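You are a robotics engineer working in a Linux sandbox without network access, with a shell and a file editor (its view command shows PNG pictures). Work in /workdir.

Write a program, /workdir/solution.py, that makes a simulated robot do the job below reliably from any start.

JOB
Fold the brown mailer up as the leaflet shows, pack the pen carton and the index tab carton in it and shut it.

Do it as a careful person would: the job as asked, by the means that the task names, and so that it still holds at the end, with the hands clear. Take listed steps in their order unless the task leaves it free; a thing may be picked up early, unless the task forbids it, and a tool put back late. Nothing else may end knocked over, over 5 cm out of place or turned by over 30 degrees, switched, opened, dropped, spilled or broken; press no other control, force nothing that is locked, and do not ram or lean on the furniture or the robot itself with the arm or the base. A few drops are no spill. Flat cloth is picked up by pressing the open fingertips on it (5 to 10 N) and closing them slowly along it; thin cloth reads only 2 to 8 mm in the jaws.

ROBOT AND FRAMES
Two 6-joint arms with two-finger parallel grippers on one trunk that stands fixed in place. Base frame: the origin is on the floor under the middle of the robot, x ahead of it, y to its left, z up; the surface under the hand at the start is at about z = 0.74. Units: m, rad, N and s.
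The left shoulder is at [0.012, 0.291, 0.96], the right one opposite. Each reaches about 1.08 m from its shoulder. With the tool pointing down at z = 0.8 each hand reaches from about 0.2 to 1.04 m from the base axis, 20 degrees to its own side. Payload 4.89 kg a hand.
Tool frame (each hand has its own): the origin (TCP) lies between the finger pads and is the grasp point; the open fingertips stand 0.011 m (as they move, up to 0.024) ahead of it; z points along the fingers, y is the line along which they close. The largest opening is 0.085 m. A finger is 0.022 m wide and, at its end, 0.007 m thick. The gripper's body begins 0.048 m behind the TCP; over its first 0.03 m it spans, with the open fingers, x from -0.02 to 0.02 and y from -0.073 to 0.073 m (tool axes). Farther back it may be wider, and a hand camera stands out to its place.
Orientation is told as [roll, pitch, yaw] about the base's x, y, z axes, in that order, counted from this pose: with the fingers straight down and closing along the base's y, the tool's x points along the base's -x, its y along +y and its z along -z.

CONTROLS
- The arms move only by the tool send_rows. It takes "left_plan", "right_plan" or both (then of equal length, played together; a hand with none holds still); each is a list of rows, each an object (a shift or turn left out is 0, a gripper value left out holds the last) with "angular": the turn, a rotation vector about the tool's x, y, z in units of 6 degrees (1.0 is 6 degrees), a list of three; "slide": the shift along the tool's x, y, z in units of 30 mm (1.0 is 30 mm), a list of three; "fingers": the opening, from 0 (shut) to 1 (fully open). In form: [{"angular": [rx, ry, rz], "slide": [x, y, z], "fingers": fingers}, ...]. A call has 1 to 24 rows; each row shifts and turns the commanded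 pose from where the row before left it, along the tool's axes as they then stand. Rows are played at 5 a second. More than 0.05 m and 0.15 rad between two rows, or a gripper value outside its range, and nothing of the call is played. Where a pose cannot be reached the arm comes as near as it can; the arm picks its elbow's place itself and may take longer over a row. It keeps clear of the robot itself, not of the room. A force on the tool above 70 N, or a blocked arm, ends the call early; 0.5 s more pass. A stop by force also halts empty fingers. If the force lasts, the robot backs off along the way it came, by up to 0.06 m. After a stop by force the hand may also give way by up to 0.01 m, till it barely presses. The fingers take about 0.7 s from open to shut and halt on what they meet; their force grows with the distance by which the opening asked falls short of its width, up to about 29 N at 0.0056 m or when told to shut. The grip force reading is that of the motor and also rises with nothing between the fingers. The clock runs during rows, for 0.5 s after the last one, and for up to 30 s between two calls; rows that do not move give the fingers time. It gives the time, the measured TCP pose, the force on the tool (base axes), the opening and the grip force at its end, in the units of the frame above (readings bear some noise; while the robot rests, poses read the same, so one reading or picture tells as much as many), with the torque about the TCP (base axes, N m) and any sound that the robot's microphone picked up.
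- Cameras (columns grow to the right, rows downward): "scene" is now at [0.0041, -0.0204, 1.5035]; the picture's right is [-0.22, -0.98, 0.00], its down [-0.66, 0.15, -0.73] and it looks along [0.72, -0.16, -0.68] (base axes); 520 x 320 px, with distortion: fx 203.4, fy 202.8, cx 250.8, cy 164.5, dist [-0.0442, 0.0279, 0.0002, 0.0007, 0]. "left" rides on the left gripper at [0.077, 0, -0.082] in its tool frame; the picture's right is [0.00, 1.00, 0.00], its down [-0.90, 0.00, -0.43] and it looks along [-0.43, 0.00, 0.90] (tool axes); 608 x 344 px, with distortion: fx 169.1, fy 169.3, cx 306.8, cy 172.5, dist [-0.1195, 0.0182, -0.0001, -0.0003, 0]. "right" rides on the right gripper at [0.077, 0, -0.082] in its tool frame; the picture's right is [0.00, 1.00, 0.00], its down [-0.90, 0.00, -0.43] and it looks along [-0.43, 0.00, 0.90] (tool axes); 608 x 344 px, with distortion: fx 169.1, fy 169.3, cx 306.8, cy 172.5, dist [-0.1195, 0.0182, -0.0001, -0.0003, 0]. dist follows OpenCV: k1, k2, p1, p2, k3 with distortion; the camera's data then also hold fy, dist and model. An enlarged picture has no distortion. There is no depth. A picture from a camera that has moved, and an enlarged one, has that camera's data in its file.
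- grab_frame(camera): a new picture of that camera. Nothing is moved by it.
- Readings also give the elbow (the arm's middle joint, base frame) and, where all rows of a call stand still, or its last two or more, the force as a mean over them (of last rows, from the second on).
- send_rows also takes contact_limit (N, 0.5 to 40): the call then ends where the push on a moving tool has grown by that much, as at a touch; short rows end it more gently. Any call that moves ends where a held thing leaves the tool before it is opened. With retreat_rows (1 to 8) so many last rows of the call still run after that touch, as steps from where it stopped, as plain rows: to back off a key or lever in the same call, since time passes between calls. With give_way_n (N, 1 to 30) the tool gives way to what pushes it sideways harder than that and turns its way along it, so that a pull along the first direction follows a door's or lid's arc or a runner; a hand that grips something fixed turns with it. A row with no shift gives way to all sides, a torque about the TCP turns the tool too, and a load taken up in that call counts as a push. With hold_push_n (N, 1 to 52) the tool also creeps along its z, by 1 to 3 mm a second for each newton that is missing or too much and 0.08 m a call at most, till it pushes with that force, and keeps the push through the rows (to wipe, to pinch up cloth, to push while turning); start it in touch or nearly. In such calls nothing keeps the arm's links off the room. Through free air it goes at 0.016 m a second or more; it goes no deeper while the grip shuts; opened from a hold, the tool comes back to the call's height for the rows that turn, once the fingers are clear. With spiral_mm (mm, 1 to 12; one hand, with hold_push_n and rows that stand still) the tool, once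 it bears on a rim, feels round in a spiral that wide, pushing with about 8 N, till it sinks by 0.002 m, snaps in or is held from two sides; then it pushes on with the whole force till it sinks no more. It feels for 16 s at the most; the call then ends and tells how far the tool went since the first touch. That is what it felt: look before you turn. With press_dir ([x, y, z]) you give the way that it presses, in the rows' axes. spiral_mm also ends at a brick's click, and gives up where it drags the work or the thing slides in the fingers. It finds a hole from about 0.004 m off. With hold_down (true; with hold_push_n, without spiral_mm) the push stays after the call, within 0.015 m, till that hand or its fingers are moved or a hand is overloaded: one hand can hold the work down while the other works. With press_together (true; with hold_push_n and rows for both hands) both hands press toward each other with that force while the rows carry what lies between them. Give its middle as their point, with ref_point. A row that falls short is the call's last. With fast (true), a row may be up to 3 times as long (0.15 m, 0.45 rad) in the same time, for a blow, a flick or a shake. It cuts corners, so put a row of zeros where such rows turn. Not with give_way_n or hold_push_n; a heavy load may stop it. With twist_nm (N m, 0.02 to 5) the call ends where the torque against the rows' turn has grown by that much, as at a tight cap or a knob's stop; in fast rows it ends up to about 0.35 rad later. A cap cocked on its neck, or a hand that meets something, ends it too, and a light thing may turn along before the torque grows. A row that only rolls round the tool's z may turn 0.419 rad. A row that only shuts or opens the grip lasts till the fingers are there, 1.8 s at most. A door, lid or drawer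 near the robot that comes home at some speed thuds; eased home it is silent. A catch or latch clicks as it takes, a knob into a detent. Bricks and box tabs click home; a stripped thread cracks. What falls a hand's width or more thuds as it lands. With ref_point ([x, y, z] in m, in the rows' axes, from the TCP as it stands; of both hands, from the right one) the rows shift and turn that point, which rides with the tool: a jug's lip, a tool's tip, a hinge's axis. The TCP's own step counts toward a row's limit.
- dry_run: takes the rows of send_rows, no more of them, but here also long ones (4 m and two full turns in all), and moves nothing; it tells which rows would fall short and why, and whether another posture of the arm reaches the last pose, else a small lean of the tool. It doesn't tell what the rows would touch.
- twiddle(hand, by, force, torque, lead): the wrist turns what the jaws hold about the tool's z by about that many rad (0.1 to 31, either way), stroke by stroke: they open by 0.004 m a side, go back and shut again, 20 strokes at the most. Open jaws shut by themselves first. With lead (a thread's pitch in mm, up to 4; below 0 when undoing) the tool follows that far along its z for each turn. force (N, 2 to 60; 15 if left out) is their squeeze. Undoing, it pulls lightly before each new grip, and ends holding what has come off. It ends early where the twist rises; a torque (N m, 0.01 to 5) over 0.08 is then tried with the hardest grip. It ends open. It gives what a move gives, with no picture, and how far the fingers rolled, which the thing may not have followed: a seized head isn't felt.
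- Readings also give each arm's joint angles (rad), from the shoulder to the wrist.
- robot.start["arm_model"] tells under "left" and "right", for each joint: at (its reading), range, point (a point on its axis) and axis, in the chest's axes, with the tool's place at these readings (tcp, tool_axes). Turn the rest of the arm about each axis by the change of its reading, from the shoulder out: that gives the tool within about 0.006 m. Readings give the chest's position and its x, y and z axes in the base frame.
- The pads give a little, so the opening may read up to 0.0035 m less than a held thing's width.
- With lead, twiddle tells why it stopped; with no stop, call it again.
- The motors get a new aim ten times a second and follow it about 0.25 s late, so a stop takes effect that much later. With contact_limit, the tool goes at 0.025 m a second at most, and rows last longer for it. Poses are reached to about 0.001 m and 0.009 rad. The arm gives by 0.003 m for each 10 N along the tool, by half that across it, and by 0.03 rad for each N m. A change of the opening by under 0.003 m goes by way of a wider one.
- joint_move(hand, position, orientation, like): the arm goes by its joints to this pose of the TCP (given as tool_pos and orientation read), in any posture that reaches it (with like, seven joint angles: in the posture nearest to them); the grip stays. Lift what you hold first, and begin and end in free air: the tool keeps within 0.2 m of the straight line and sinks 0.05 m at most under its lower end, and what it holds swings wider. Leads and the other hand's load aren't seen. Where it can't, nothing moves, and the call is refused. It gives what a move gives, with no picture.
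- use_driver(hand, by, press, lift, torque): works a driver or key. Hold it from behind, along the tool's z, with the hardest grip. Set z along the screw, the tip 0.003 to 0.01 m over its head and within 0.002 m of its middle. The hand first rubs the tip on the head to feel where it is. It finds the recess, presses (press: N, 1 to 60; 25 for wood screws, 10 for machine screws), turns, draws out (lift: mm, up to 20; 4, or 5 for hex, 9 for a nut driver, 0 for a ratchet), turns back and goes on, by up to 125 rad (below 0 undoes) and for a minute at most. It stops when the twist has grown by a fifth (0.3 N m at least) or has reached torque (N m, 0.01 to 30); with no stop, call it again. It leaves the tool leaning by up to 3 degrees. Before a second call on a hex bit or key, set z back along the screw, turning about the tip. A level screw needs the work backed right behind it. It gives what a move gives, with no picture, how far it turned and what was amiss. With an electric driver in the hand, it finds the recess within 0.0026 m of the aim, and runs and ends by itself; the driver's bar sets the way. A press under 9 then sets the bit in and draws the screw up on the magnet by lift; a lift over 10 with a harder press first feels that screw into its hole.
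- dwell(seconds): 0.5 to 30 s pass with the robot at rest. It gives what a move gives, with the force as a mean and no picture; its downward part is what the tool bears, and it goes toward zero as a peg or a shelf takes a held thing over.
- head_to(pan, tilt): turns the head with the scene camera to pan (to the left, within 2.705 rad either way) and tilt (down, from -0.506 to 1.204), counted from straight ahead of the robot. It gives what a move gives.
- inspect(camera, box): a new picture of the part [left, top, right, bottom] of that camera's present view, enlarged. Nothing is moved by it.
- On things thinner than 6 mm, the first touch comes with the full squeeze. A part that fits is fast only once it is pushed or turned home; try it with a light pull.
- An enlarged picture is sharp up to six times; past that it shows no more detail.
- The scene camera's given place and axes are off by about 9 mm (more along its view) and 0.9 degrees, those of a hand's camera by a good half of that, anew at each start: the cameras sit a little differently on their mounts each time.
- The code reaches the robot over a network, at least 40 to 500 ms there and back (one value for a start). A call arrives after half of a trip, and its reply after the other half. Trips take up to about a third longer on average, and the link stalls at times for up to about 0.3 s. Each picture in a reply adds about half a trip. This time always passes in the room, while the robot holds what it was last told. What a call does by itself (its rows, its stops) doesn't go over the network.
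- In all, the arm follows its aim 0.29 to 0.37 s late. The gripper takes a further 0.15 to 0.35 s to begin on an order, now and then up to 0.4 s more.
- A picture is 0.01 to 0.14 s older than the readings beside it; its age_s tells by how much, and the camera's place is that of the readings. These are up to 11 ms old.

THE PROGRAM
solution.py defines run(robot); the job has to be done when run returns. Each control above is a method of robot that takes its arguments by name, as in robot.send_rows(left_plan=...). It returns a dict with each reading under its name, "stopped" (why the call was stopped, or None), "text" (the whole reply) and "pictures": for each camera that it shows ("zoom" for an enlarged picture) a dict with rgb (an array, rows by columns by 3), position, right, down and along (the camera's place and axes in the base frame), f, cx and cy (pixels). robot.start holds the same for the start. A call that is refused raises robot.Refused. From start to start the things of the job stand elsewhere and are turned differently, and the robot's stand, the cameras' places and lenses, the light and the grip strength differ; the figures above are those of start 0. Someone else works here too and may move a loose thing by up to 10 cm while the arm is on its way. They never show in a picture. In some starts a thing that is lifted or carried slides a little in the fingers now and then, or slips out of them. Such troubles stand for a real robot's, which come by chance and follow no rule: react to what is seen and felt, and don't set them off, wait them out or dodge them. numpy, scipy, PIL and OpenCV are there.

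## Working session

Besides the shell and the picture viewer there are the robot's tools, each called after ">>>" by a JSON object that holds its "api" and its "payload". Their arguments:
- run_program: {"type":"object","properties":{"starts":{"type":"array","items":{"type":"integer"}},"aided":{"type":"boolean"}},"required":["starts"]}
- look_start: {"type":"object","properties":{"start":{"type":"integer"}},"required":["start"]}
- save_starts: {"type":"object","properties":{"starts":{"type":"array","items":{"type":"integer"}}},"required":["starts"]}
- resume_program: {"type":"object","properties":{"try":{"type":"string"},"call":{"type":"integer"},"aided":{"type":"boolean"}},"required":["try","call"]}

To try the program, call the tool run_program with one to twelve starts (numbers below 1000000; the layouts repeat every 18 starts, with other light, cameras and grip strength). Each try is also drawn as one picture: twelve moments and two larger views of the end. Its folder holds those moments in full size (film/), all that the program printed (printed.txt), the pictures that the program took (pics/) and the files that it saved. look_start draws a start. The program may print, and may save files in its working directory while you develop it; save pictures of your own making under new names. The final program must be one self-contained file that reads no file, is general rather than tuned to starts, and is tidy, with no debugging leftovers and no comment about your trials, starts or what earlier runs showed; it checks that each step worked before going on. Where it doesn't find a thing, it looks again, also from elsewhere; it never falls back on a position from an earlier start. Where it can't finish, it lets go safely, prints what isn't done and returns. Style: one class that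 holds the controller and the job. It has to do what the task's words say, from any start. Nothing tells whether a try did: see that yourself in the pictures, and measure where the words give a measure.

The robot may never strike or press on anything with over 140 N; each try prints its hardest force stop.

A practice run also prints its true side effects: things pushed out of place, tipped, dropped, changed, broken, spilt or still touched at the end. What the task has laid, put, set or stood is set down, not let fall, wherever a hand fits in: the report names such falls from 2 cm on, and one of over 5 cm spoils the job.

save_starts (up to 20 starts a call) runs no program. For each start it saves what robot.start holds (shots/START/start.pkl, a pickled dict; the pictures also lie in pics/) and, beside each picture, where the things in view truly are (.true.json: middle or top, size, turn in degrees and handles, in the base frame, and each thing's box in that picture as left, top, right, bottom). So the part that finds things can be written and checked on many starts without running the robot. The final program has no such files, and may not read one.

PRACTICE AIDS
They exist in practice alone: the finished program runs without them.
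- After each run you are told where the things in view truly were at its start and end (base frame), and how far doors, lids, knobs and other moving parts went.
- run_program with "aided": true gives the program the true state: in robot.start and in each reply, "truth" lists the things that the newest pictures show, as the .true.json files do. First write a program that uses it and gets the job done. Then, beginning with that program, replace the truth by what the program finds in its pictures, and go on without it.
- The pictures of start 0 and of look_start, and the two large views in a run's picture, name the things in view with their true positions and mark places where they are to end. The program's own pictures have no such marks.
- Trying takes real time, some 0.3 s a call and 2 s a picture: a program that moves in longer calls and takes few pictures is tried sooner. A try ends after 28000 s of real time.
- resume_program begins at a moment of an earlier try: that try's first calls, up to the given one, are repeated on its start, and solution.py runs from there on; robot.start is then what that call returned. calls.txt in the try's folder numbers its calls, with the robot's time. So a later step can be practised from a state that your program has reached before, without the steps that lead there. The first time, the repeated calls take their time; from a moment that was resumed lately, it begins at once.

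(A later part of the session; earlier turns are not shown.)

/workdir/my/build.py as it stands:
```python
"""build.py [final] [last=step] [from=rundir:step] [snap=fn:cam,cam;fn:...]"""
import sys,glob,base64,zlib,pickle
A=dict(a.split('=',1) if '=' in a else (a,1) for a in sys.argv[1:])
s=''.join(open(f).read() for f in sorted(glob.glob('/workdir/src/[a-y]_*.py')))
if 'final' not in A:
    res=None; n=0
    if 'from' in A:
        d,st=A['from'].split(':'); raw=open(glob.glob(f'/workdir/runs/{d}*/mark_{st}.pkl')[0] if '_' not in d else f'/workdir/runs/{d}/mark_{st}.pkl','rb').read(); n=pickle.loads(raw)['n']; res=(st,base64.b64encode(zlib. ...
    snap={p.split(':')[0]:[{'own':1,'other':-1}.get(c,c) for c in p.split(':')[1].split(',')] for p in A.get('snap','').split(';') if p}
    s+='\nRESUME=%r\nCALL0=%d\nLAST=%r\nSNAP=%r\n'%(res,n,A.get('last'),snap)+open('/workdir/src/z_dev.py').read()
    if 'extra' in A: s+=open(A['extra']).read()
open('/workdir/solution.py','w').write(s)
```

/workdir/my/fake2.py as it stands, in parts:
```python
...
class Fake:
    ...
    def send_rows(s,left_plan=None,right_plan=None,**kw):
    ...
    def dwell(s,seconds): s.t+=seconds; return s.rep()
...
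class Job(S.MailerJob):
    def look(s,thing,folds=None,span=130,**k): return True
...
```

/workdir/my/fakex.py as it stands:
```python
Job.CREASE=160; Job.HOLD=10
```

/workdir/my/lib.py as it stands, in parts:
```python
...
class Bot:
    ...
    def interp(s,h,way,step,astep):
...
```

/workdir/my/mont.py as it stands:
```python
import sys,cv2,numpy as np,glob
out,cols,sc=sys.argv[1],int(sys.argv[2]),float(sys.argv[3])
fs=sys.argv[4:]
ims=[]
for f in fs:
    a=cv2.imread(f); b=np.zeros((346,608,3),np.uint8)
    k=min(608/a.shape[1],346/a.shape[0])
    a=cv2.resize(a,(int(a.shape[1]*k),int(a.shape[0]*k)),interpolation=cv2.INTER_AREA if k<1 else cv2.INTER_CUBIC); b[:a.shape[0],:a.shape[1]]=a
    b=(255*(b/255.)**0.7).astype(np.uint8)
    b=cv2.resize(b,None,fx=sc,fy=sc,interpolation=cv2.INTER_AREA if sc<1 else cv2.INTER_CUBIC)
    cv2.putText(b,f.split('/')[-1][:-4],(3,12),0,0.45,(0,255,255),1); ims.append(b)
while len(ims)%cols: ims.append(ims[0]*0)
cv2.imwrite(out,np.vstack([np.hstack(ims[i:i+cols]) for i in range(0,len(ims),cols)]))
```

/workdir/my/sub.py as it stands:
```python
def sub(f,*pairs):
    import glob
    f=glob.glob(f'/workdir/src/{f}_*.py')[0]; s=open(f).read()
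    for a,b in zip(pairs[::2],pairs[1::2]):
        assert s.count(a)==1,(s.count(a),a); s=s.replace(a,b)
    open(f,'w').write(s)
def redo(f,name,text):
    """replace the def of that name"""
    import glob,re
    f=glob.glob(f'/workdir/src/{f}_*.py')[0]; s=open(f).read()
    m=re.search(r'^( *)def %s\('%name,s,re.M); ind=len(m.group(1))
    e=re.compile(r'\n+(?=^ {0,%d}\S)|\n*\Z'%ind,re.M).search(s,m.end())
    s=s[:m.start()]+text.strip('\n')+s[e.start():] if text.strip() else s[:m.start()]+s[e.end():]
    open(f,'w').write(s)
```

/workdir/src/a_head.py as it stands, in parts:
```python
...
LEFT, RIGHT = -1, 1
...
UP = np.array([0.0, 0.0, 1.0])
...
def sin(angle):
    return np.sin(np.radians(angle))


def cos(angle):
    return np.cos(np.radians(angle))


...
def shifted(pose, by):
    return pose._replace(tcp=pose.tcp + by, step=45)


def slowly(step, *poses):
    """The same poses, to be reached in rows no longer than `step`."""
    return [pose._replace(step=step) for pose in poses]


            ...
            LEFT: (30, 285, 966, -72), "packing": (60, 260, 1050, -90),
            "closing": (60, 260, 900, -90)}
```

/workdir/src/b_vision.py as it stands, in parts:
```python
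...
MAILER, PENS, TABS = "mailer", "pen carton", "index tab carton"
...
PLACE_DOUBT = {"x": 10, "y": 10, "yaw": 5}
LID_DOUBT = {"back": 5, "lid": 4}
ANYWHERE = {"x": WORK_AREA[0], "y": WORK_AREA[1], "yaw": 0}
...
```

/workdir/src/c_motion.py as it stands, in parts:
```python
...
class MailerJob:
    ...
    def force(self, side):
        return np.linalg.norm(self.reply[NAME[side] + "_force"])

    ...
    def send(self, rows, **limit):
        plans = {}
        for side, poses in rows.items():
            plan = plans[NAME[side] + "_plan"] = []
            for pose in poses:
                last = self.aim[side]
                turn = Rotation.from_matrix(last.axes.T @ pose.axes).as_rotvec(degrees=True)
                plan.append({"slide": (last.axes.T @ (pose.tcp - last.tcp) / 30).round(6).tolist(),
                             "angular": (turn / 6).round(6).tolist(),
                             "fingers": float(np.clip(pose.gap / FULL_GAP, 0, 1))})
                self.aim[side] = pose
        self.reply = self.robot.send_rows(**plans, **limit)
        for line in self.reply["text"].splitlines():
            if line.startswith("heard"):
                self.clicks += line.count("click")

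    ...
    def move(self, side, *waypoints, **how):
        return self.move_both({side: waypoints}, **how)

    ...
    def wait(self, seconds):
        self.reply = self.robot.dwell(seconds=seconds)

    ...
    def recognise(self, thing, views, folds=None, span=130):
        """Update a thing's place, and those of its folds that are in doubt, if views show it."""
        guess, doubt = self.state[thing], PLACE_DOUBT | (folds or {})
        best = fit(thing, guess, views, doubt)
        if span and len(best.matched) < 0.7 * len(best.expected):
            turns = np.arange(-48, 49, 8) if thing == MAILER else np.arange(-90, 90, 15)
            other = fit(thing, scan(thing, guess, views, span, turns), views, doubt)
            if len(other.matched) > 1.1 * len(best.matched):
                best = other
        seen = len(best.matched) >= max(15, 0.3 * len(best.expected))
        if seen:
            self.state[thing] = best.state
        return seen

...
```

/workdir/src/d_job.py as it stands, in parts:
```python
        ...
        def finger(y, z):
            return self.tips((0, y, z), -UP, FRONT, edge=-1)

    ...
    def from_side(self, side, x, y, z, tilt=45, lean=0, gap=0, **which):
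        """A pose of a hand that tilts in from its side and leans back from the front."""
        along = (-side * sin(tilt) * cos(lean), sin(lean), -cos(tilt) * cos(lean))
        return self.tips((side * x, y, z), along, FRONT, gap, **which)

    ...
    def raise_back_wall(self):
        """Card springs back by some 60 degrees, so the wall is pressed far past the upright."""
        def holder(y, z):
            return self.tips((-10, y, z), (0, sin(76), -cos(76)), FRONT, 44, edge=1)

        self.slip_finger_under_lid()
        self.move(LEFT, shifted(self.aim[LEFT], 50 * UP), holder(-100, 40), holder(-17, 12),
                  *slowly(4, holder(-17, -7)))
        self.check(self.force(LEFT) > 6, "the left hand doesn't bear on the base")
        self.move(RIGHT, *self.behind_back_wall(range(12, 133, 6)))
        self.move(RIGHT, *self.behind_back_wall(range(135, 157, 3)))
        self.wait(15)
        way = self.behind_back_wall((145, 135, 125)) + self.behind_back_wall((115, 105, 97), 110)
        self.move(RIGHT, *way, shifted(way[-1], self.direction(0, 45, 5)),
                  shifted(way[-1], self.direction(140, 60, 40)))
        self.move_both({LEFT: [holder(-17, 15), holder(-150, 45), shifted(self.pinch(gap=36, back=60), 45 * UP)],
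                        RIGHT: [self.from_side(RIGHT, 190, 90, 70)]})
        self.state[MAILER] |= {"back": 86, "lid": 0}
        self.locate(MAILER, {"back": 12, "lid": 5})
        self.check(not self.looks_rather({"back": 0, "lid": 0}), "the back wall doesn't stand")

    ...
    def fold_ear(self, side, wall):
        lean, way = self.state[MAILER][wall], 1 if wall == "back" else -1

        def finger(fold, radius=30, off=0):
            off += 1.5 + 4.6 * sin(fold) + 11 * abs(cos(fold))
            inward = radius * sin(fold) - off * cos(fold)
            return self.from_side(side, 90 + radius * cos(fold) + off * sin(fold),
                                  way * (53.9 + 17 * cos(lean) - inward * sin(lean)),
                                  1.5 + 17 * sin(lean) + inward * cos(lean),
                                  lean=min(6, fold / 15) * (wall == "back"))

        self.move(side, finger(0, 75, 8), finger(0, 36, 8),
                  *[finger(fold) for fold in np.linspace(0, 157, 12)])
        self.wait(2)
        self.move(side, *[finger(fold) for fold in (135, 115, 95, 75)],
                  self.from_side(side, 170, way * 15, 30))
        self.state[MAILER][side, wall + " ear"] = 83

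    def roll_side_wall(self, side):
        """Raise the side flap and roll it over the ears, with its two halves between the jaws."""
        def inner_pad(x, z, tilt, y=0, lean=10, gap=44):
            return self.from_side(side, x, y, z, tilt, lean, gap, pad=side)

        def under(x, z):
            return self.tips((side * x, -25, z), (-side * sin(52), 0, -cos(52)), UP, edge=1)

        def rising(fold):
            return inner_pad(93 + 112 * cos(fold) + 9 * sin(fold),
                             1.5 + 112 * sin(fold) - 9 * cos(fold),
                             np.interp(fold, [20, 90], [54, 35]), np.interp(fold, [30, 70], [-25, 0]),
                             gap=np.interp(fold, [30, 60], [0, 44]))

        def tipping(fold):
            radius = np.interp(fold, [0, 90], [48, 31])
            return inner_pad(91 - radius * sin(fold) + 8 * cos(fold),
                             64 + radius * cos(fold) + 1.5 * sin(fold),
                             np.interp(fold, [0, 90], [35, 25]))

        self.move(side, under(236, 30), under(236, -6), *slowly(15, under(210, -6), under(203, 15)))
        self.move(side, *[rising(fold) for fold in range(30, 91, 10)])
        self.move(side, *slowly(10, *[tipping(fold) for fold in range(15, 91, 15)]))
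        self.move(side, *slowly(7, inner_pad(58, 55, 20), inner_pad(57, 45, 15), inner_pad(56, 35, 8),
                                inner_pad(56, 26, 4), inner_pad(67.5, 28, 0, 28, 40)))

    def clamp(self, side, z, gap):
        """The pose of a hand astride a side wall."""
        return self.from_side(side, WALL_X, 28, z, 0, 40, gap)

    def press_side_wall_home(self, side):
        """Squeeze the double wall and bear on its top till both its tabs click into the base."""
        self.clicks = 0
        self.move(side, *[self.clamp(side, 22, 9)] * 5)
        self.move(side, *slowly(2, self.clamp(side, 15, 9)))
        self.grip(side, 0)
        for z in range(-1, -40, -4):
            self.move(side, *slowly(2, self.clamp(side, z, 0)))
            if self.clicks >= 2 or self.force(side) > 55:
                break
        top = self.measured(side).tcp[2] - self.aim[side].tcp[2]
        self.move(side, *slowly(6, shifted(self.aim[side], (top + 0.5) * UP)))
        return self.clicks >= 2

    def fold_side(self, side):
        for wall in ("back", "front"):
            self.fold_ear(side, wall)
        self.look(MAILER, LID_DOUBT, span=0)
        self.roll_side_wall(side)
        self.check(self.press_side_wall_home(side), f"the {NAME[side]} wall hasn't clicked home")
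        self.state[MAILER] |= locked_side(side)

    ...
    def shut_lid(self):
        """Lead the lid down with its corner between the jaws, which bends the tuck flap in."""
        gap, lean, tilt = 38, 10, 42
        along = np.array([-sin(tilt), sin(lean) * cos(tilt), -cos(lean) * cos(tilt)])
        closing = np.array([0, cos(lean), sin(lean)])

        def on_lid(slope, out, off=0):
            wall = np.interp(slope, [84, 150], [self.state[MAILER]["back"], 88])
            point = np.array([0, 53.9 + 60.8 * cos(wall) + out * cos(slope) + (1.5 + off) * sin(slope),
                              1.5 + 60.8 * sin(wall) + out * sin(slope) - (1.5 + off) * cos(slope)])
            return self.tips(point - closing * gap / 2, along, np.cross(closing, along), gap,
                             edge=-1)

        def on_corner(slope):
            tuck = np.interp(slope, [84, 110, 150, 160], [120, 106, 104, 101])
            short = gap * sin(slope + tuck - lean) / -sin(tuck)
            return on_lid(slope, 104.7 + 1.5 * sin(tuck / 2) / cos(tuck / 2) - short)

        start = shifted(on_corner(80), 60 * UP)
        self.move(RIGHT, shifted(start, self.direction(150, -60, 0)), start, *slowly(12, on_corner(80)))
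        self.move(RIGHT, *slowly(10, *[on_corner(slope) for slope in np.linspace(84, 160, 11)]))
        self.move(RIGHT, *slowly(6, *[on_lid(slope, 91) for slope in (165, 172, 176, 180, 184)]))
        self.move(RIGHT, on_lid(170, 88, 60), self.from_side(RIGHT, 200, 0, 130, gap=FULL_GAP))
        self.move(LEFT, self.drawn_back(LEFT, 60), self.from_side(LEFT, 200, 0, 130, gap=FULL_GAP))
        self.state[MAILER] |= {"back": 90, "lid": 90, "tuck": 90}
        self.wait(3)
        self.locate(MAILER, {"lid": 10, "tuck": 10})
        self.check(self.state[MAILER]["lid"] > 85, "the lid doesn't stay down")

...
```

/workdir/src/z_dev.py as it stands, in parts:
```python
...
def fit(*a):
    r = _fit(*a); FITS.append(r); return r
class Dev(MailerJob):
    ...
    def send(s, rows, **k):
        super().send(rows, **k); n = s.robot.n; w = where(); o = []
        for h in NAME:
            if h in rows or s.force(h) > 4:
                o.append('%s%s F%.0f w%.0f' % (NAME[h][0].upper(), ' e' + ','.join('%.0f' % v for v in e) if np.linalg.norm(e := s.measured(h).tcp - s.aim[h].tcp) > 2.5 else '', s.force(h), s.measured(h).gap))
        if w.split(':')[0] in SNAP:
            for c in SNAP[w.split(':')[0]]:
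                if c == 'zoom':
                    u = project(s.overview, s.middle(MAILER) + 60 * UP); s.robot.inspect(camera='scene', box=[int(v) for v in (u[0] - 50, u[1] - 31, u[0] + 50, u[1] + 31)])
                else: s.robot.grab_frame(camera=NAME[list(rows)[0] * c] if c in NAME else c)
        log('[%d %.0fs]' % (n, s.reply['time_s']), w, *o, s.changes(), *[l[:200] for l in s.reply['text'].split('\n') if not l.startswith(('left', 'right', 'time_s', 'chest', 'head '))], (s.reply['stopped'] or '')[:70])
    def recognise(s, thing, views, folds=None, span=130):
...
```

>>> {"api": "run_program", "payload": {"starts": [5,11,12,13], "aided": true}}

```text
start 5: the program ran to its end; ended at 251 s after 133 calls; force stops 0; side effects: order box front is still touched; order box right side is still touched; order box right roll is still touched; order box right inner is still touched; picture: runs/039_start5/film.png
truly, at the start (base frame, m): brown mailer middle [0.814, -0.382, 0.741], turned -82.0 degrees; pen carton middle [0.851, -0.066, 0.749], turned 43.0 degrees; brown mailer inside top [0.818, -0.382, 0.743], turned -82.0 degrees; index tab carton middle [1.039, -0.155, 0.749], turned -86.0 degrees; figure six block middle [0.78, 0.082, 0.765], turned -93.0 degrees; figure two block middle [0.77, 0.172, 0.765], turned -84.0 degrees; figure three block middle [0.89, 0.057, 0.765], turned -85.0 degrees; word block middle [0.77, 0.282, 0.765], turned -92.0 degrees; brown mailer left inner wall middle [0.787, -0.193, 0.741], turned to 0.0 degrees (shut 90.0, open 0.0); brown mailer right front ear middle [0.747, -0.506, 0.741], turned to -0.0 degrees (shut 90.0, open 0.0); brown mailer front wall middle [0.73, -0.394, 0.741], turned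 to 0.0 degrees (shut 90.0, open 0.0); brown mailer left wall top middle [0.792, -0.226, 0.741], turned to 0.0 degrees (shut 90.0, open 0.0); grooved post middle [1.0, 0.049, 0.798], turned -180.0 degrees; grooved post middle [1.0, 0.101, 0.798], turned -180.0 degrees; sign foot middle [0.9, 0.28, 0.771], turned -90.0 degrees; brown mailer left front ear middle [0.715, -0.281, 0.741], turned to -0.0 degrees (shut 90.0, open 0.0)
truly, at the end (base frame, m): brown mailer middle [0.716, -0.283, 0.742], turned -106.0 degrees; pen carton middle [0.821, -0.04, 0.749], turned -17.0 degrees; brown mailer inside top [0.72, -0.284, 0.743], turned -106.0 degrees; index tab carton middle [1.039, -0.155, 0.749], turned -86.0 degrees; brown mailer right inner wall middle [0.693, -0.367, 0.774], turned to 101.5 degrees (shut 90.0, open 0.0); brown mailer right outer wall middle [0.691, -0.373, 0.772], turned to 89.8 degrees (shut 90.0, open 0.0); brown mailer right back ear middle [0.725, -0.379, 0.773], turned to 89.5 degrees (shut 90.0, open 0.0); brown mailer right wall top middle [0.692, -0.37, 0.803], turned to 78.9 degrees (shut 90.0, open 0.0); brown mailer right front ear middle [0.662, -0.361, 0.771], turned to 89.5 degrees (shut 90.0, open 0.0); brown mailer front wall middle [0.664, -0.268, 0.772], turned to 88.6 degrees (shut 90.0, open 0.0); brown mailer left front ear middle [0.695, -0.159, 0.771], turned to 0.6 degrees (shut 90.0, open 0.0); brown mailer right lid wing middle [0.754, -0.402, 0.855], turned to 0.0 degrees (shut 90.0, open 0.0); brown mailer left outer wall middle [0.75, -0.164, 0.742], turned to 0.1 degrees (shut 90.0, open 0.0); brown mailer back wall middle [0.772, -0.299, 0.772], turned to 82.9 degrees (shut 90.0, open 0.0); brown mailer left wall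 top middle [0.759, -0.131, 0.742], turned to -0.0 degrees (shut 90.0, open 0.0); brown mailer lid middle [0.782, -0.301, 0.854], turned to 0.1 degrees (shut 90.0, open 0.0)
truly, parts that move: brown mailer left inner wall turns from 90 (shut) to 0 (open) degrees: 0 at the start, 0 to 0 on the way, -0 at the end; brown mailer right front ear turns from 90 (shut) to 0 (open) degrees: -0 at the start, -0 to 156.6 on the way, 89.5 at the end; brown mailer front wall turns from 90 (shut) to 0 (open) degrees: 0 at the start, -3.4 to 103.4 on the way, 88.6 at the end; brown mailer left wall top turns from 90 (shut) to 0 (open) degrees: 0 at the start, 0 to 0 on the way, -0 at the end; brown mailer left front ear turns from 90 (shut) to 0 (open) degrees: -0 at the start, -0 to 0.7 on the way, 0.6 at the end; brown mailer back wall turns from 90 (shut) to 0 (open) degrees: -0 at the start, -0.9 to 150 on the way, 82.9 at the end; brown mailer left outer wall turns from 90 (shut) to 0 (open) degrees: -0 at the start, -0 to 0.1 on the way, 0.1 at the end; brown mailer left back ear turns from 90 (shut) to 0 (open) degrees: 0 at the start, -41.1 to 0 on the way, -20.8 at the end
Stopped: the right wall hasn't clicked home. Not done: folding the side walls, packing the cartons, folding the lid's flaps, shutting the lid.

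start 11: the program ran to its end; ended at 395 s after 275 calls; force stops 0; side effects: order box lid is still touched; order box right dust is still touched; picture: runs/039_start11/film.png
truly, at the start (base frame, m): brown mailer middle [0.783, -0.419, 0.741], turned -51.0 degrees; pen carton middle [0.778, -0.088, 0.749], turned 3.0 degrees; brown mailer inside top [0.786, -0.416, 0.743], turned -51.0 degrees; index tab carton middle [0.933, -0.111, 0.749], turned 23.0 degrees; figure six block middle [0.68, 0.082, 0.765], turned -93.0 degrees; figure two block middle [0.67, 0.172, 0.765], turned -84.0 degrees; figure three block middle [0.79, 0.057, 0.765], turned -85.0 degrees; brown mailer left front ear middle [0.647, -0.382, 0.741], turned to -0.0 degrees (shut 90.0, open 0.0); word block middle [0.67, 0.282, 0.765], turned -92.0 degrees; grooved post middle [0.9, 0.049, 0.798], turned -180.0 degrees; brown mailer left inner wall middle [0.663, -0.27, 0.741], turned to 0.0 degrees (shut 90.0, open 0.0); brown mailer front wall middle [0.718, -0.472, 0.741], turned to 0.0 degrees (shut 90.0, open 0.0); brown mailer left wall top middle [0.684, -0.296, 0.741], turned to 0.0 degrees (shut 90.0, open 0.0)
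truly, at the end (base frame, m): brown mailer middle [0.654, -0.259, 0.743], turned -91.0 degrees; pen carton middle [0.682, -0.259, 0.754], turned 89.0 degrees; brown mailer inside top [0.658, -0.259, 0.744], turned -91.0 degrees; index tab carton middle [0.63, -0.259, 0.753], turned -91.0 degrees; brown mailer right lid wing middle [0.746, -0.32, 0.851], turned to 172.0 degrees (shut 90.0, open 0.0); brown mailer lid middle [0.75, -0.26, 0.849], turned to 0.0 degrees (shut 90.0, open 0.0); brown mailer tuck flap middle [0.779, -0.26, 0.923], turned to 0.6 degrees (shut 90.0, open 0.0); brown mailer right back ear middle [0.726, -0.372, 0.767], turned to -23.5 degrees (shut 90.0, open 0.0); brown mailer right wall top middle [0.652, -0.349, 0.804], turned to 84.2 degrees (shut 90.0, open 0.0); brown mailer back wall middle [0.719, -0.26, 0.772], turned to 67.1 degrees (shut 90.0, open 0.0); brown mailer left lid wing middle [0.73, -0.179, 0.858], turned to 92.8 degrees (shut 90.0, open 0.0); brown mailer right inner wall middle [0.652, -0.345, 0.774], turned to 95.1 degrees (shut 90.0, open 0.0); brown mailer right outer wall middle [0.652, -0.353, 0.773], turned to 89.5 degrees (shut 90.0, open 0.0); brown mailer front wall middle [0.599, -0.258, 0.772], turned to 88.7 degrees (shut 90.0, open 0.0); brown mailer left wall top middle [0.654, -0.169, 0.804], turned to 86.0 degrees (shut 90.0, open 0.0); brown mailer left back ear middle [0.729, -0.148, 0.767], turned to -22.6 degrees (shut 90.0, open 0.0)
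truly, parts that move: brown mailer left front ear turns from 90 (shut) to 0 (open) degrees: -0 at the start, -0 to 153.6 on the way, 89.5 at the end; brown mailer left inner wall turns from 90 (shut) to 0 (open) degrees: 0 at the start, 0 to 102 on the way, 93.4 at the end; brown mailer front wall turns from 90 (shut) to 0 (open) degrees: 0 at the start, -3.2 to 103.6 on the way, 88.7 at the end; brown mailer left wall top turns from 90 (shut) to 0 (open) degrees: 0 at the start, 0 to 99.3 on the way, 86 at the end; brown mailer back wall turns from 90 (shut) to 0 (open) degrees: -0 at the start, -0.3 to 150.8 on the way, 67.1 at the end; brown mailer left back ear turns from 90 (shut) to 0 (open) degrees: 0 at the start, -44.1 to 0.1 on the way, -22.6 at the end; brown mailer lid turns from 90 (shut) to 0 (open) degrees: -0 at the start, -3 to 4.8 on the way, 0 at the end; brown mailer left lid wing turns from 90 (shut) to 0 (open) degrees: 0 at the start, 0 to 172 on the way, 92.8 at the end
Stopped: the left arm fell 90 mm short. Not done: folding the lid's flaps, shutting the lid.

start 12: the program ran to its end; ended at 550 s after 324 calls; force stops 0; side effects: none; picture: runs/039_start12/film.png
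truly, at the start (base frame, m): brown mailer middle [0.738, -0.421, 0.741], turned -85.0 degrees; pen carton middle [0.918, -0.195, 0.749], turned 3.0 degrees; brown mailer inside top [0.741, -0.421, 0.743], turned -85.0 degrees; index tab carton middle [0.843, -0.098, 0.749], turned -174.0 degrees; figure six block middle [0.68, 0.132, 0.765], turned -93.0 degrees; figure three block middle [0.79, 0.107, 0.765], turned -85.0 degrees; brown mailer front wall middle [0.654, -0.428, 0.741], turned to 0.0 degrees (shut 90.0, open 0.0); brown mailer right front ear middle [0.664, -0.541, 0.741], turned to -0.0 degrees (shut 90.0, open 0.0); figure two block middle [0.67, 0.222, 0.765], turned -84.0 degrees; brown mailer left front ear middle [0.645, -0.315, 0.741], turned to -0.0 degrees (shut 90.0, open 0.0); brown mailer left inner wall middle [0.721, -0.231, 0.741], turned to 0.0 degrees (shut 90.0, open 0.0); grooved post middle [0.9, 0.099, 0.798], turned -180.0 degrees; grooved post middle [0.9, 0.151, 0.798], turned -180.0 degrees; brown mailer left wall top middle [0.724, -0.264, 0.741], turned to 0.0 degrees (shut 90.0, open 0.0); brown mailer right outer wall middle [0.748, -0.545, 0.741], turned to -0.0 degrees (shut 90.0, open 0.0); post holder middle [0.9, 0.125, 0.755], turned -90.0 degrees
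truly, at the end (base frame, m): brown mailer middle [0.653, -0.257, 0.742], turned -91.0 degrees; pen carton middle [0.679, -0.255, 0.753], turned 91.0 degrees; brown mailer inside top [0.657, -0.257, 0.744], turned -91.0 degrees; index tab carton middle [0.627, -0.256, 0.752], turned 88.0 degrees; brown mailer left wall top middle [0.653, -0.166, 0.804], turned to 80.2 degrees (shut 90.0, open 0.0); brown mailer left lid wing middle [0.714, -0.176, 0.859], turned to 90.5 degrees (shut 90.0, open 0.0); brown mailer right wall top middle [0.65, -0.347, 0.804], turned to 82.8 degrees (shut 90.0, open 0.0); brown mailer right lid wing middle [0.711, -0.34, 0.859], turned to 88.3 degrees (shut 90.0, open 0.0); brown mailer left outer wall middle [0.654, -0.163, 0.773], turned to 89.6 degrees (shut 90.0, open 0.0); brown mailer right outer wall middle [0.65, -0.35, 0.773], turned to 89.5 degrees (shut 90.0, open 0.0); brown mailer left inner wall middle [0.654, -0.17, 0.775], turned to 99.1 degrees (shut 90.0, open 0.0); brown mailer left front ear middle [0.623, -0.166, 0.772], turned to 89.5 degrees (shut 90.0, open 0.0); brown mailer right inner wall middle [0.65, -0.343, 0.774], turned to 96.4 degrees (shut 90.0, open 0.0); brown mailer left back ear middle [0.729, -0.149, 0.768], turned to -34.7 degrees (shut 90.0, open 0.0); brown mailer right back ear middle [0.725, -0.368, 0.768], turned to -34.6 degrees (shut 90.0, open 0.0); figure six block middle [0.68, 0.132, 0.765], turned -93.0 degrees
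truly, parts that move: brown mailer front wall turns from 90 (shut) to 0 (open) degrees: 0 at the start, -3.2 to 103.7 on the way, 88.6 at the end; brown mailer right front ear turns from 90 (shut) to 0 (open) degrees: -0 at the start, -0 to 156.2 on the way, 89.5 at the end; brown mailer left front ear turns from 90 (shut) to 0 (open) degrees: -0 at the start, -0 to 155.8 on the way, 89.5 at the end; brown mailer left inner wall turns from 90 (shut) to 0 (open) degrees: 0 at the start, 0 to 103.5 on the way, 99.1 at the end; brown mailer left wall top turns from 90 (shut) to 0 (open) degrees: 0 at the start, 0 to 85.8 on the way, 80.2 at the end; brown mailer right outer wall turns from 90 (shut) to 0 (open) degrees: -0 at the start, -0 to 90 on the way, 89.5 at the end; brown mailer left back ear turns from 90 (shut) to 0 (open) degrees: 0 at the start, -44 to 0.1 on the way, -34.7 at the end; brown mailer back wall turns from 90 (shut) to 0 (open) degrees: -0 at the start, -0.8 to 150.8 on the way, 74.7 at the end
Stopped: the lid doesn't stay down. Not done: shutting the lid.

start 13: the program ran to its end; ended at 193 s after 114 calls; force stops 0; side effects: order box front is still touched; order box right side is still touched; order box right roll is still touched; order box right inner is still touched; picture: runs/039_start13/film.png
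truly, at the start (base frame, m): brown mailer middle [0.749, -0.268, 0.741], turned -38.0 degrees; pen carton middle [0.692, 0.023, 0.749], turned -109.0 degrees; brown mailer inside top [0.751, -0.265, 0.743], turned -38.0 degrees; index tab carton middle [0.867, 0.056, 0.749], turned -45.0 degrees; figure six block middle [0.68, 0.182, 0.765], turned -93.0 degrees; figure two block middle [0.67, 0.272, 0.765], turned -84.0 degrees; brown mailer left front ear middle [0.608, -0.265, 0.741], turned to -0.0 degrees (shut 90.0, open 0.0); brown mailer front wall middle [0.697, -0.335, 0.741], turned to 0.0 degrees (shut 90.0, open 0.0); figure three block middle [0.79, 0.157, 0.765], turned -85.0 degrees; word block middle [0.67, 0.382, 0.765], turned -92.0 degrees; brown mailer left outer wall middle [0.65, -0.193, 0.741], turned to -0.0 degrees (shut 90.0, open 0.0); brown mailer left wall top middle [0.624, -0.172, 0.741], turned to 0.0 degrees (shut 90.0, open 0.0); brown mailer left inner wall middle [0.597, -0.152, 0.741], turned to 0.0 degrees (shut 90.0, open 0.0); brown mailer left back ear middle [0.709, -0.133, 0.741], turned to 0.0 degrees (shut 90.0, open 0.0); brown mailer right front ear middle [0.788, -0.404, 0.741], turned to -0.0 degrees (shut 90.0, open 0.0); grooved post middle [0.9, 0.149, 0.798], turned -180.0 degrees
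truly, at the end (base frame, m): brown mailer middle [0.62, -0.309, 0.742], turned -105.0 degrees; pen carton middle [0.692, 0.023, 0.749], turned -109.0 degrees; brown mailer inside top [0.624, -0.31, 0.744], turned -105.0 degrees; brown mailer right inner wall middle [0.597, -0.393, 0.774], turned to 101.2 degrees (shut 90.0, open 0.0); brown mailer right outer wall middle [0.596, -0.399, 0.772], turned to 90.0 degrees (shut 90.0, open 0.0); brown mailer right back ear middle [0.629, -0.405, 0.773], turned to 89.5 degrees (shut 90.0, open 0.0); brown mailer right wall top middle [0.596, -0.396, 0.803], turned to 79.2 degrees (shut 90.0, open 0.0); brown mailer right front ear middle [0.567, -0.388, 0.771], turned to 89.5 degrees (shut 90.0, open 0.0); brown mailer front wall middle [0.568, -0.295, 0.772], turned to 89.0 degrees (shut 90.0, open 0.0); brown mailer left front ear middle [0.598, -0.185, 0.772], turned to 0.7 degrees (shut 90.0, open 0.0); brown mailer right lid wing middle [0.658, -0.429, 0.854], turned to 0.2 degrees (shut 90.0, open 0.0); brown mailer left outer wall middle [0.653, -0.19, 0.743], turned to 0.2 degrees (shut 90.0, open 0.0); brown mailer back wall middle [0.676, -0.325, 0.773], turned to 83.0 degrees (shut 90.0, open 0.0); brown mailer left wall top middle [0.662, -0.157, 0.743], turned to -0.0 degrees (shut 90.0, open 0.0); brown mailer lid middle [0.685, -0.328, 0.855], turned to 0.2 degrees (shut 90.0, open 0.0); brown mailer left back ear middle [0.712, -0.218, 0.771], turned to -17.3 degrees (shut 90.0, open 0.0)
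truly, parts that move: brown mailer left front ear turns from 90 (shut) to 0 (open) degrees: -0 at the start, -0 to 0.8 on the way, 0.7 at the end; brown mailer front wall turns from 90 (shut) to 0 (open) degrees: 0 at the start, -3.2 to 103.7 on the way, 89 at the end; brown mailer left outer wall turns from 90 (shut) to 0 (open) degrees: -0 at the start, -0 to 0.2 on the way, 0.2 at the end; brown mailer left wall top turns from 90 (shut) to 0 (open) degrees: 0 at the start, 0 to 0 on the way, -0 at the end; brown mailer left inner wall turns from 90 (shut) to 0 (open) degrees: 0 at the start, 0 to 0 on the way, -0 at the end; brown mailer left back ear turns from 90 (shut) to 0 (open) degrees: 0 at the start, -35.1 to 0 on the way, -17.3 at the end; brown mailer right front ear turns from 90 (shut) to 0 (open) degrees: -0 at the start, -0 to 153.7 on the way, 89.5 at the end; brown mailer right outer wall turns from 90 (shut) to 0 (open) degrees: -0 at the start, -0 to 90.4 on the way, 90 at the end
Stopped: the right wall hasn't clicked home. Not done: folding the side walls, packing the cartons, folding the lid's flaps, shutting the lid.
```

```bash
cd /workdir; my/L 039_start11 "raise_back_wall:" | grep -v "take_front\|let_go\|^ *File\|^\^\|pick:\|fold_ear"
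```

```text
[68 93s] raise_back_wall:1014 L e1,1,9 F16 w44 bw=7 l=5 
[69 98s] raise_back_wall:1017 L e1,1,9 F16 w44 R F3 w0 bw=134 l=1 
[70 100s] raise_back_wall:1018 L e-0,1,9 F18 w44 R e3,-2,7 F15 w0 bw=147 lbe=-27 rbe=-27 
[72 120s] raise_back_wall:1021 L e-0,1,9 F16 w44 R F0 w0 bw=90 lbe=-23 rbe=-23 
[73 124s] raise_back_wall:1023 L F1 w36 R F1 w0 
 SEE[77] raise_back_wall:1026 mai ok 407/550 (617,-364,-106) err 0.0 0.9 -0.0 back=90(90) lid=0(-0) | 
MARK raise_front_wall call 77 real 200
[87 138s] raise_front_wall:1032 L F2 w3 fw=103 bw=83 
[89 148s] raise_front_wall:1034 L F1 w3 fw=89 
 SEE[93] raise_front_wall:1037 mai ok 325/490 (620,-363,-105) err -0.3 1.3 0.1 back=83(83) lid=0(0) front=88(89) | 
MARK fold_sides call 93 real 239
 SEE[103] fold_side:1106 mai ok 344/549 (619,-363,-105) err -0.6 0.9 -0.1 back=85(86) lid=1(0) | 
[104 172s] roll_side_wall:1079 R F1 w0 row=8 rwt=5 riw=4 
[105 176s] roll_side_wall:1080 R F1 w44 bw=81 rbe=-36 row=80 rfe=89 rwt=11 riw=10 
[106 178s] roll_side_wall:1081 R F3 w44 bw=76 row=84 rwt=85 riw=11 
[107 182s] roll_side_wall:1082 R F1 w45 bw=75 row=88 rwt=89 riw=66 
[108 184s] press_side_wall_home:1092 R F5 w10 bw=72 rbe=-32 rwt=72 riw=109 
[109 185s] press_side_wall_home:1093 R e1,-1,4 F11 w10 fw=90 rwt=80 riw=100 heard: click, click 
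[110 186s] press_side_wall_home:1094 R e1,-1,4 F10 w9 row=90 
[111 189s] press_side_wall_home:1096 L F4 w3 R e1,-1,18 F43 w9 rwt=83 riw=97 
[112 190s] press_side_wall_home:1100 R F4 w10 
[115 197s] carry:955 R F3 w9 bw=66 lbe=-20 rbe=-18 rwt=85 riw=96 
 SEE[119] fold_sides:1121 mai ok 214/456 214/456 (621,-368,-72) err 0.8 -0.5 0.0 back=92(66) lid=6(0) front=87(89) | 
 SEE[129] fold_side:1106 mai ok 178/473 (620,-366,-72) err -0.6 1.2 0.4 tilt1 back=92(68) lid=5(0) | 
[130 222s] roll_side_wall:1079 L F2 w0 liw=4 lwt=4 low=8 
[131 226s] roll_side_wall:1080 L F1 w44 lfe=89 liw=6 lwt=7 low=83 
[132 229s] roll_side_wall:1081 L F2 w44 liw=11 lwt=80 low=89 
[133 232s] roll_side_wall:1082 L F3 w44 liw=57 lwt=99 
[134 234s] press_side_wall_home:1092 L e0,-2,5 F9 w18 R F6 w9 liw=94 lwt=77 
[135 236s] press_side_wall_home:1093 L e-1,-1,8 F4 w11 liw=102 bw=66 rbe=-23 
[136 237s] press_side_wall_home:1094 L F3 w10 liw=95 lwt=86 heard: click, click 
[137 239s] press_side_wall_home:1096 L e0,-1,17 F31 w10 lbe=-17 
[138 241s] press_side_wall_home:1100 L F3 w10 R F5 w9 lbe=-23 
[141 246s] carry:955 R F3 w9 
 SEE[147] fold_sides:1126 mai ok 321/623 321/623 (647,-436,-90) err -0.8 0.3 0.0 tilt1 back=88(66) lid=13(0) | 
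MARK pack_cartons call 147 real 420
[148 255s] pack_cartons:1129 L F1 w85 R e1,-1,-2 F0 w85 
[149 257s] pack:897 R F1 w85 
 SEE[153] pack:898 pen ok 117/138 (776,-87,3) err -1.8 0.5 0.3 | 
[162 271s] pack:901 R F1 w45 
 SEE[166] pack:903 mai ok 243/495 243/495 (648,-436,-90) err -0.4 -0.1 0.3 tilt1 back=90(66) lid=10(0) | 
[167 278s] pack:904 R F0 w45 
[168 279s] pack:905 R F1 w50 
[169 281s] pack:906 R F1 w50 
 SEE[173] pack:908 mai ok 277/483 277/483 (644,-437,-90) err -0.2 0.1 0.1 tilt1 back=92(66) lid=12(0) | 
[174 288s] push_pens_back:919 R F1 w0 
[175 290s] push_pens_back:919 R F1 w0 
 SEE[179] pack:912 mai ok 317/552 317/552 (644,-436,-90) err -0.9 0.3 0.3 tilt1 back=92(66) lid=11(0) | 
 SEE[183] pack:913 pen ok 105/138 (675,-437,-90) err 1.6 -0.8 -0.2 tilt1 | 
[184 296s] pack:897 R F0 w85 
 SEE[188] pack:898 ind ok 59/90 59/90 (932,-110,23) err -1.2 0.7 0.0 | 
[193 305s] drag:828 R F1 w0 
[206 321s] pack:901 R F1 w80 
[207 322s] pack:901 R F1 w80 
 SEE[211] pack:903 mai ok 360/589 360/589 (644,-436,-90) err -0.8 0.1 0.3 tilt1 back=67(66) lid=0(0) | 
[212 328s] pack:904 R F1 w80 stopped in row 8 (right hand): the force on the tool changed by as much as was asked; the commanded pose now lies on the 
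[213 330s] pack:905 R F1 w85 
[214 332s] pack:906 R F0 w85 
 SEE[218] pack:912 mai ok 370/596 370/596 (644,-436,-90) err -0.9 0.2 0.1 tilt1 back=66(66) lid=0(0) | 
 SEE[222] pack:913 ind ok 37/90 37/90 (621,-436,-91) err 0.0 -0.4 -0.7 tilt1 | 
MARK fold_lid call 222 real 537
[223 338s] fold_lid:1192 R F1 w0 
[224 341s] fold_lid:1193 L F0 w0 
 SEE[228] fold_lid:1194 mai ok 420/640 420/640 (644,-436,-90) err -0.8 0.8 0.0 tilt1 back=66(66) lid=3(0) | 
[229 346s] fold_lid:1195 L F0 w34 
[230 348s] fold_lid:1197 L F1 w10 
[231 350s] carry:955 L F1 w10 
[232 351s] fold_lid:1199 R F1 w0 
 SEE[236] fold_lid:1200 mai ok 308/541 308/541 (650,-262,-90) err -1.3 0.4 0.2 tilt1 back=65(66) lid=4(0) | 
[237 359s] crease_wing:1142 R F3 w0 bw=68 lbe=-26 l=4 rbe=-26 rlw=105 
[239 361s] crease_wing:1144 R F0 w44 rlw=52 
[241 363s] crease_wing:1145 R F2 w44 l=-0 rlw=128 
[243 364s] crease_wing:1147 R F2 w30 l=-2 rlw=144 
[245 366s] crease_wing:1147 R F1 w14 rlw=163 
[247 368s] crease_wing:1147 R F4 w8 l=-1 rlw=172 
 SEE[254] fold_lid:1203 mai ok 369/551 (653,-260,-90) err -1.0 0.4 0.0 tilt1 back=69(67) lid=-0(0) | 
[255 379s] crease_wing:1142 L F3 w0 llw=104 
[257 381s] crease_wing:1144 L F1 w45 R F5 w8 llw=52 
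[259 383s] crease_wing:1145 L F2 w45 llw=123 
[261 385s] crease_wing:1147 L F2 w30 llw=140 
[263 386s] crease_wing:1147 L F2 w14 R F4 w8 llw=160 
[265 388s] crease_wing:1147 L F4 w8 llw=172 
[267 390s] release_wing:1152 L F1 w56 llw=128 
[268 391s] release_wing:1153 L F1 w56 llw=93 
[269 393s] crease_tuck:1174 L e77,31,35 F1 w0 
on.py", line 585, in move_both
 raise Setback(f"the {NAME[side]} arm fell {short:.0f} mm short")
<run_path>.Setback: the left arm fell 90 mm short


END real 656
```

```bash
cd /workdir; my/L 039_start5 "MARK raise_front" | grep "bw=\|press_side"; my/L 039_start12 "release_wing" | grep -v "^ *File\|^\^"; my/L 039_start12 "MARK pack" "MARK fold_lid" | grep "SEE.*\(pen\|ind\)\|stopped" | cut -c1-100
```

```text
[102 184s] raise_front_wall:1032 L F3 w3 fw=103 bw=84 
[109 202s] fold_ear:1052 R F0 w0 bw=77 rbe=145 
[111 207s] fold_ear:1055 R F1 w0 bw=75 rbe=81 
[112 211s] fold_ear:1052 R F1 w0 rfe=156 bw=76 
[119 224s] roll_side_wall:1079 L F5 w3 R F2 w0 bw=79 row=8 rwt=4 riw=4 
[123 237s] press_side_wall_home:1092 R F1 w10 bw=80 riw=110 
[124 239s] press_side_wall_home:1093 R e1,-0,3 F8 w10 rwt=65 riw=115 
[125 240s] press_side_wall_home:1094 R e1,-0,3 F10 w9 
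[126 243s] press_side_wall_home:1096 R e1,-0,19 F44 w9 rwt=66 
[127 244s] press_side_wall_home:1096 R e1,0,23 F51 w9 rwt=70 riw=111 
[128 246s] press_side_wall_home:1096 R e1,0,26 F58 w10 bw=82 rwt=76 riw=104 
[129 248s] press_side_wall_home:1100 R F2 w10 rwt=79 riw=102 
[268 464s] release_wing:1152 L F2 w56 llw=128 
[269 466s] release_wing:1153 L F1 w56 llw=96 
[270 470s] crease_tuck:1174 L e-0,1,4 F5 w0 lbe=-31 tf=134 
[274 476s] crease_tuck:1177 L F1 w0 tf=77 
[277 483s] square_wing:1162 L F1 w44 
[279 485s] square_wing:1164 L F1 w5 llw=90 
[281 487s] square_wing:1165 L F1 w44 
[283 489s] square_wing:1166 L F1 w44 
 SEE[288] fold_lid:1208 mai ok 248/515 (650,-258,-91) err -1.5 -0.8 0.5 tilt1 back=76(74) lid=-1(1) tuck=75(77) | 
[289 497s] hold_down:1186 L e0,-1,7 F14 w51 lbe=-33 
[290 499s] release_wing:1152 L e0,-1,7 F13 w51 R F1 w56 rlw=127 
[291 501s] release_wing:1153 L e0,-1,7 F13 w51 R F1 w56 rlw=104 
 SEE[295] fold_lid:1211 mai ok 257/521 (652,-258,-91) err -0.5 -0.7 0.3 tilt1 back=76(74) lid=-2(-0) tuck=76(77) | 
[296 509s] square_wing:1162 L e0,-1,7 F14 w51 R F1 w45 
[298 511s] square_wing:1164 L e0,-1,7 F13 w51 R F0 w4 rlw=89 
[300 513s] square_wing:1165 L e0,-1,7 F14 w51 R F1 w45 
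[302 515s] square_wing:1166 L e0,-2,7 F12 w51 R F1 w45 
MARK shut_lid call 303 real 833
[304 521s] shut_lid:1233 L e0,-2,7 F12 w51 R e1,-1,5 F11 w40 l=-3 tf=101 
[306 524s] shut_lid:1234 R e61,-2,66 F2 w37 l=1 tf=119 stopped in row 7 (right hand): the held thing left the tool; the commanded pose is now the meas
[308 528s] shut_lid:1234 L e1,-1,7 F15 w51 R F1 w37 
[310 532s] shut_lid:1235 L e1,-1,7 F14 w51 R F1 w37 
[312 536s] shut_lid:1236 L e1,-1,7 F15 w51 R F1 w85 
[314 540s] shut_lid:1237 L F1 w85 
 SEE[320] shut_lid:1240 mai ok 366/553 366/553 (652,-256,-91) err -0.8 0.3 0.1 tilt1 lid=83(0) tuck=91(119) | 
 raise Setback(otherwise)
<run_path>.Setback: the lid doesn't stay down


END real 913
 SEE[164] pack:898 pen ok 117/138 (808,-20,3) err -2.1 0.9 0.2 | 
 SEE[169] pick:859 pen ok 128/138 (809,-20,3) err -1.2 1.1 0.3 | 
 SEE[194] pack:913 pen ok 109/138 (676,-383,-88) err 2.1 -1.0 -0.6 tilt1 | 
 SEE[199] pack:898 ind ok 61/90 61/90 (841,-98,7) err -1.8 0.1 0.7 | 
 SEE[204] pick:859 ind ok 65/90 (842,-98,6) err -1.2 0.3 0.5 | 
[213 388s] pack:904 R F1 w80 stopped in row 8 (right hand): the force on the tool changed by as much
 SEE[223] pack:913 ind ok 35/90 35/90 (623,-386,-89) err 0.3 -1.1 0.5 tilt1 | 
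```

```bash
cd /workdir; python my/mont.py my/a.png 4 0.62 $(ls runs/039_start12/pics/*zoom.png | tail -11) $(ls runs/039_start11/pics/*zoom.png | tail -1)
```

```text
(no output)
```

View /workdir/my/a.png

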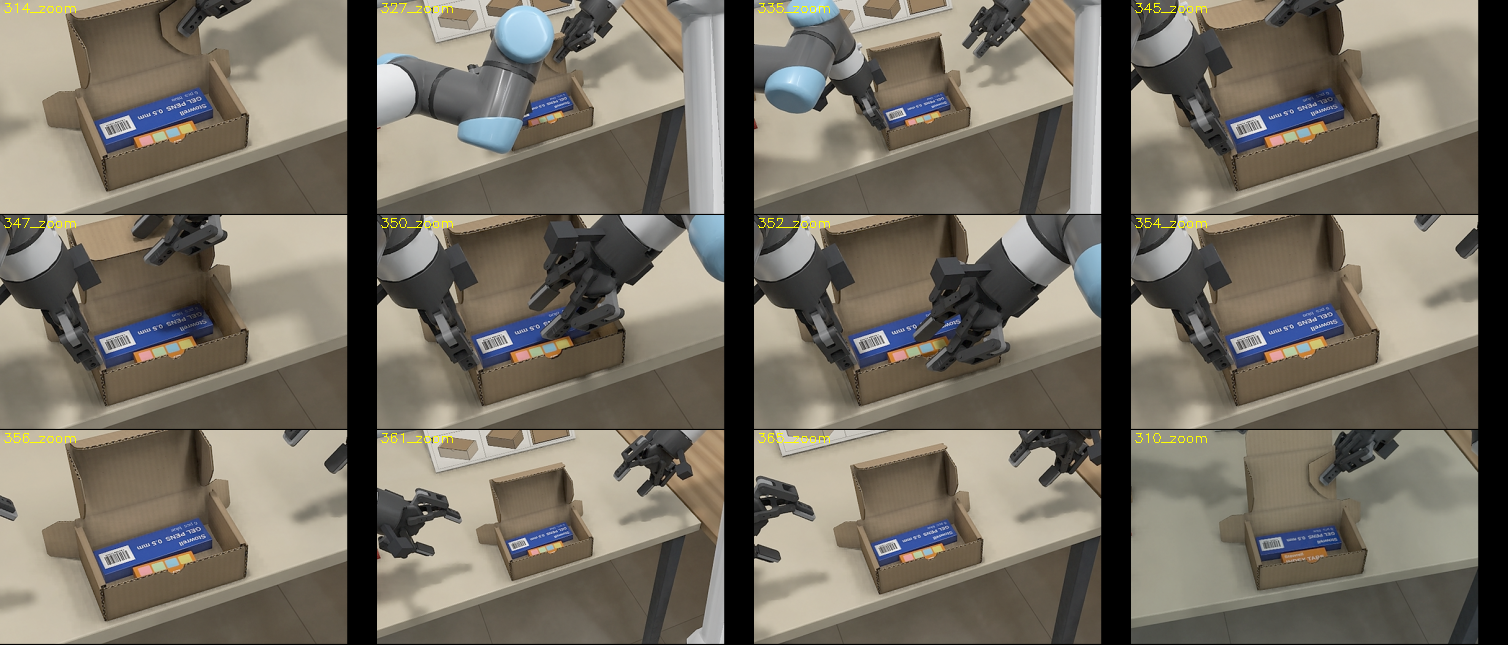

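```bash
cd /workdir; PYTHONPATH=my python - <<'E'
from sub import *
sub('d','range(135, 157, 3)','range(135, 154, 3)',
'''        self.move(side, finger(0, 75, 8), finger(0, 36, 8),
                  *[finger(fold) for fold in np.linspace(0, 157, 12)])''',
'''        self.move(side, finger(-25, 85, 8), finger(-30, 44, 6), finger(-15, 36),
                  *[finger(fold) for fold in np.linspace(0, 157, 12)])''',
'''lean=min(6, fold / 15) * (wall == "back"))''','''lean=np.clip(fold / 15, 0, 8) * (wall == "back"))''',
'''        for z in range(-1, -40, -4):
            self.move(side, *slowly(2, self.clamp(side, z, 0)))
            if self.clicks >= 2 or self.force(side) > 55:
                break
''','''        for z in (9, 3, *range(-1, -40, -3)):
            if self.clicks < 2 and self.force(side) < 57:
                self.move(side, *slowly(2, self.clamp(side, z, 0)))
        if self.clicks < 2:
            self.wait(5)
''',
'''        self.look(MAILER, LID_DOUBT, span=0)
        self.roll_side_wall(side)''','''        if side == RIGHT:
            self.right_back_wall()
        self.look(MAILER, LID_DOUBT, span=0)
        self.roll_side_wall(side)''',
'''    def roll_side_wall(''','''    def right_back_wall(self):
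        """Nudge the back wall upright; when it leans, its ear stands too high for the side wall."""
        way = [self.from_side(RIGHT, x, y, 32, tilt=55, lean=-8)
               for x, y in [(185, 95), (72, 92), (72, 80), (72, 65), (72, 92), (185, 95)]]
        self.move(RIGHT, *way[:3], *slowly(5, way[3]), *way[4:], self.from_side(RIGHT, 200, -15, 40))
        self.state[MAILER]["back"] = 88

    def roll_side_wall(''',
'''        closing = np.array([0, cos(lean), sin(lean)])
''','''        closing = np.array([0, cos(lean), sin(lean)])
        resting = self.state[MAILER]["back"] + self.state[MAILER]["lid"]
''','np.interp(slope, [84, 150]','np.interp(slope, [resting, 150]','np.interp(slope, [84, 110,','np.interp(slope, [resting, 110,',
'''shifted(on_corner(80), 60 * UP)''','''shifted(on_corner(resting - 4), 60 * UP)''',
'''start, *slowly(12, on_corner(80)))''','''start,
                  *slowly(12, on_corner(resting - 4)))''','np.linspace(84, 160, 11)','np.linspace(resting, 160, 11)')
sub('a','"closing": (60, 260, 900, -90)','"closing": (48, 260, 885, -90)')
sub('b','LID_DOUBT = {"back": 5, "lid": 4}','LID_DOUBT = {"back": 10, "lid": 3}')
sub('c','''        self.reply = self.robot.send_rows(**plans, **limit)
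        for line in self.reply["text"].splitlines():
''','''        self.note(self.robot.send_rows(**plans, **limit))

    def note(self, reply):
        self.reply = reply
        for line in reply["text"].splitlines():
''','self.reply = self.robot.dwell(seconds=seconds)','self.note(self.robot.dwell(seconds=seconds))',
'''        best = fit(thing, guess, views, doubt)
''','''        others = [guess | {name: guess[name] + way * off}
                  for name, off in (folds or {}).items() for way in (-1.2, 1.2) if off >= 10]
        best = max((fit(thing, state, views, doubt) for state in [guess, *others]),
                   key=lambda result: len(result.matched))
''')
sub('z',"if not l.startswith(('left', 'right',","if 'joints allow' not in l and not l.startswith(('left_', 'right_',")
E
python my/build.py "snap=shut_lid:zoom"; python my/fake2.py 5 13
```

```text
start 5
  edge 687.0 -695 t 358 parkp(162,-65,43)(133,-40,-17) push(125,-337,-97) dragm(32,-317,-97) dragi(209,-195,-83)
start 13
  edge 590.5 -600 t 348 dragm(159,-315,-38) push(65,-300,-97) dragm(26,-314,-97) dragi(207,19,-45)
```

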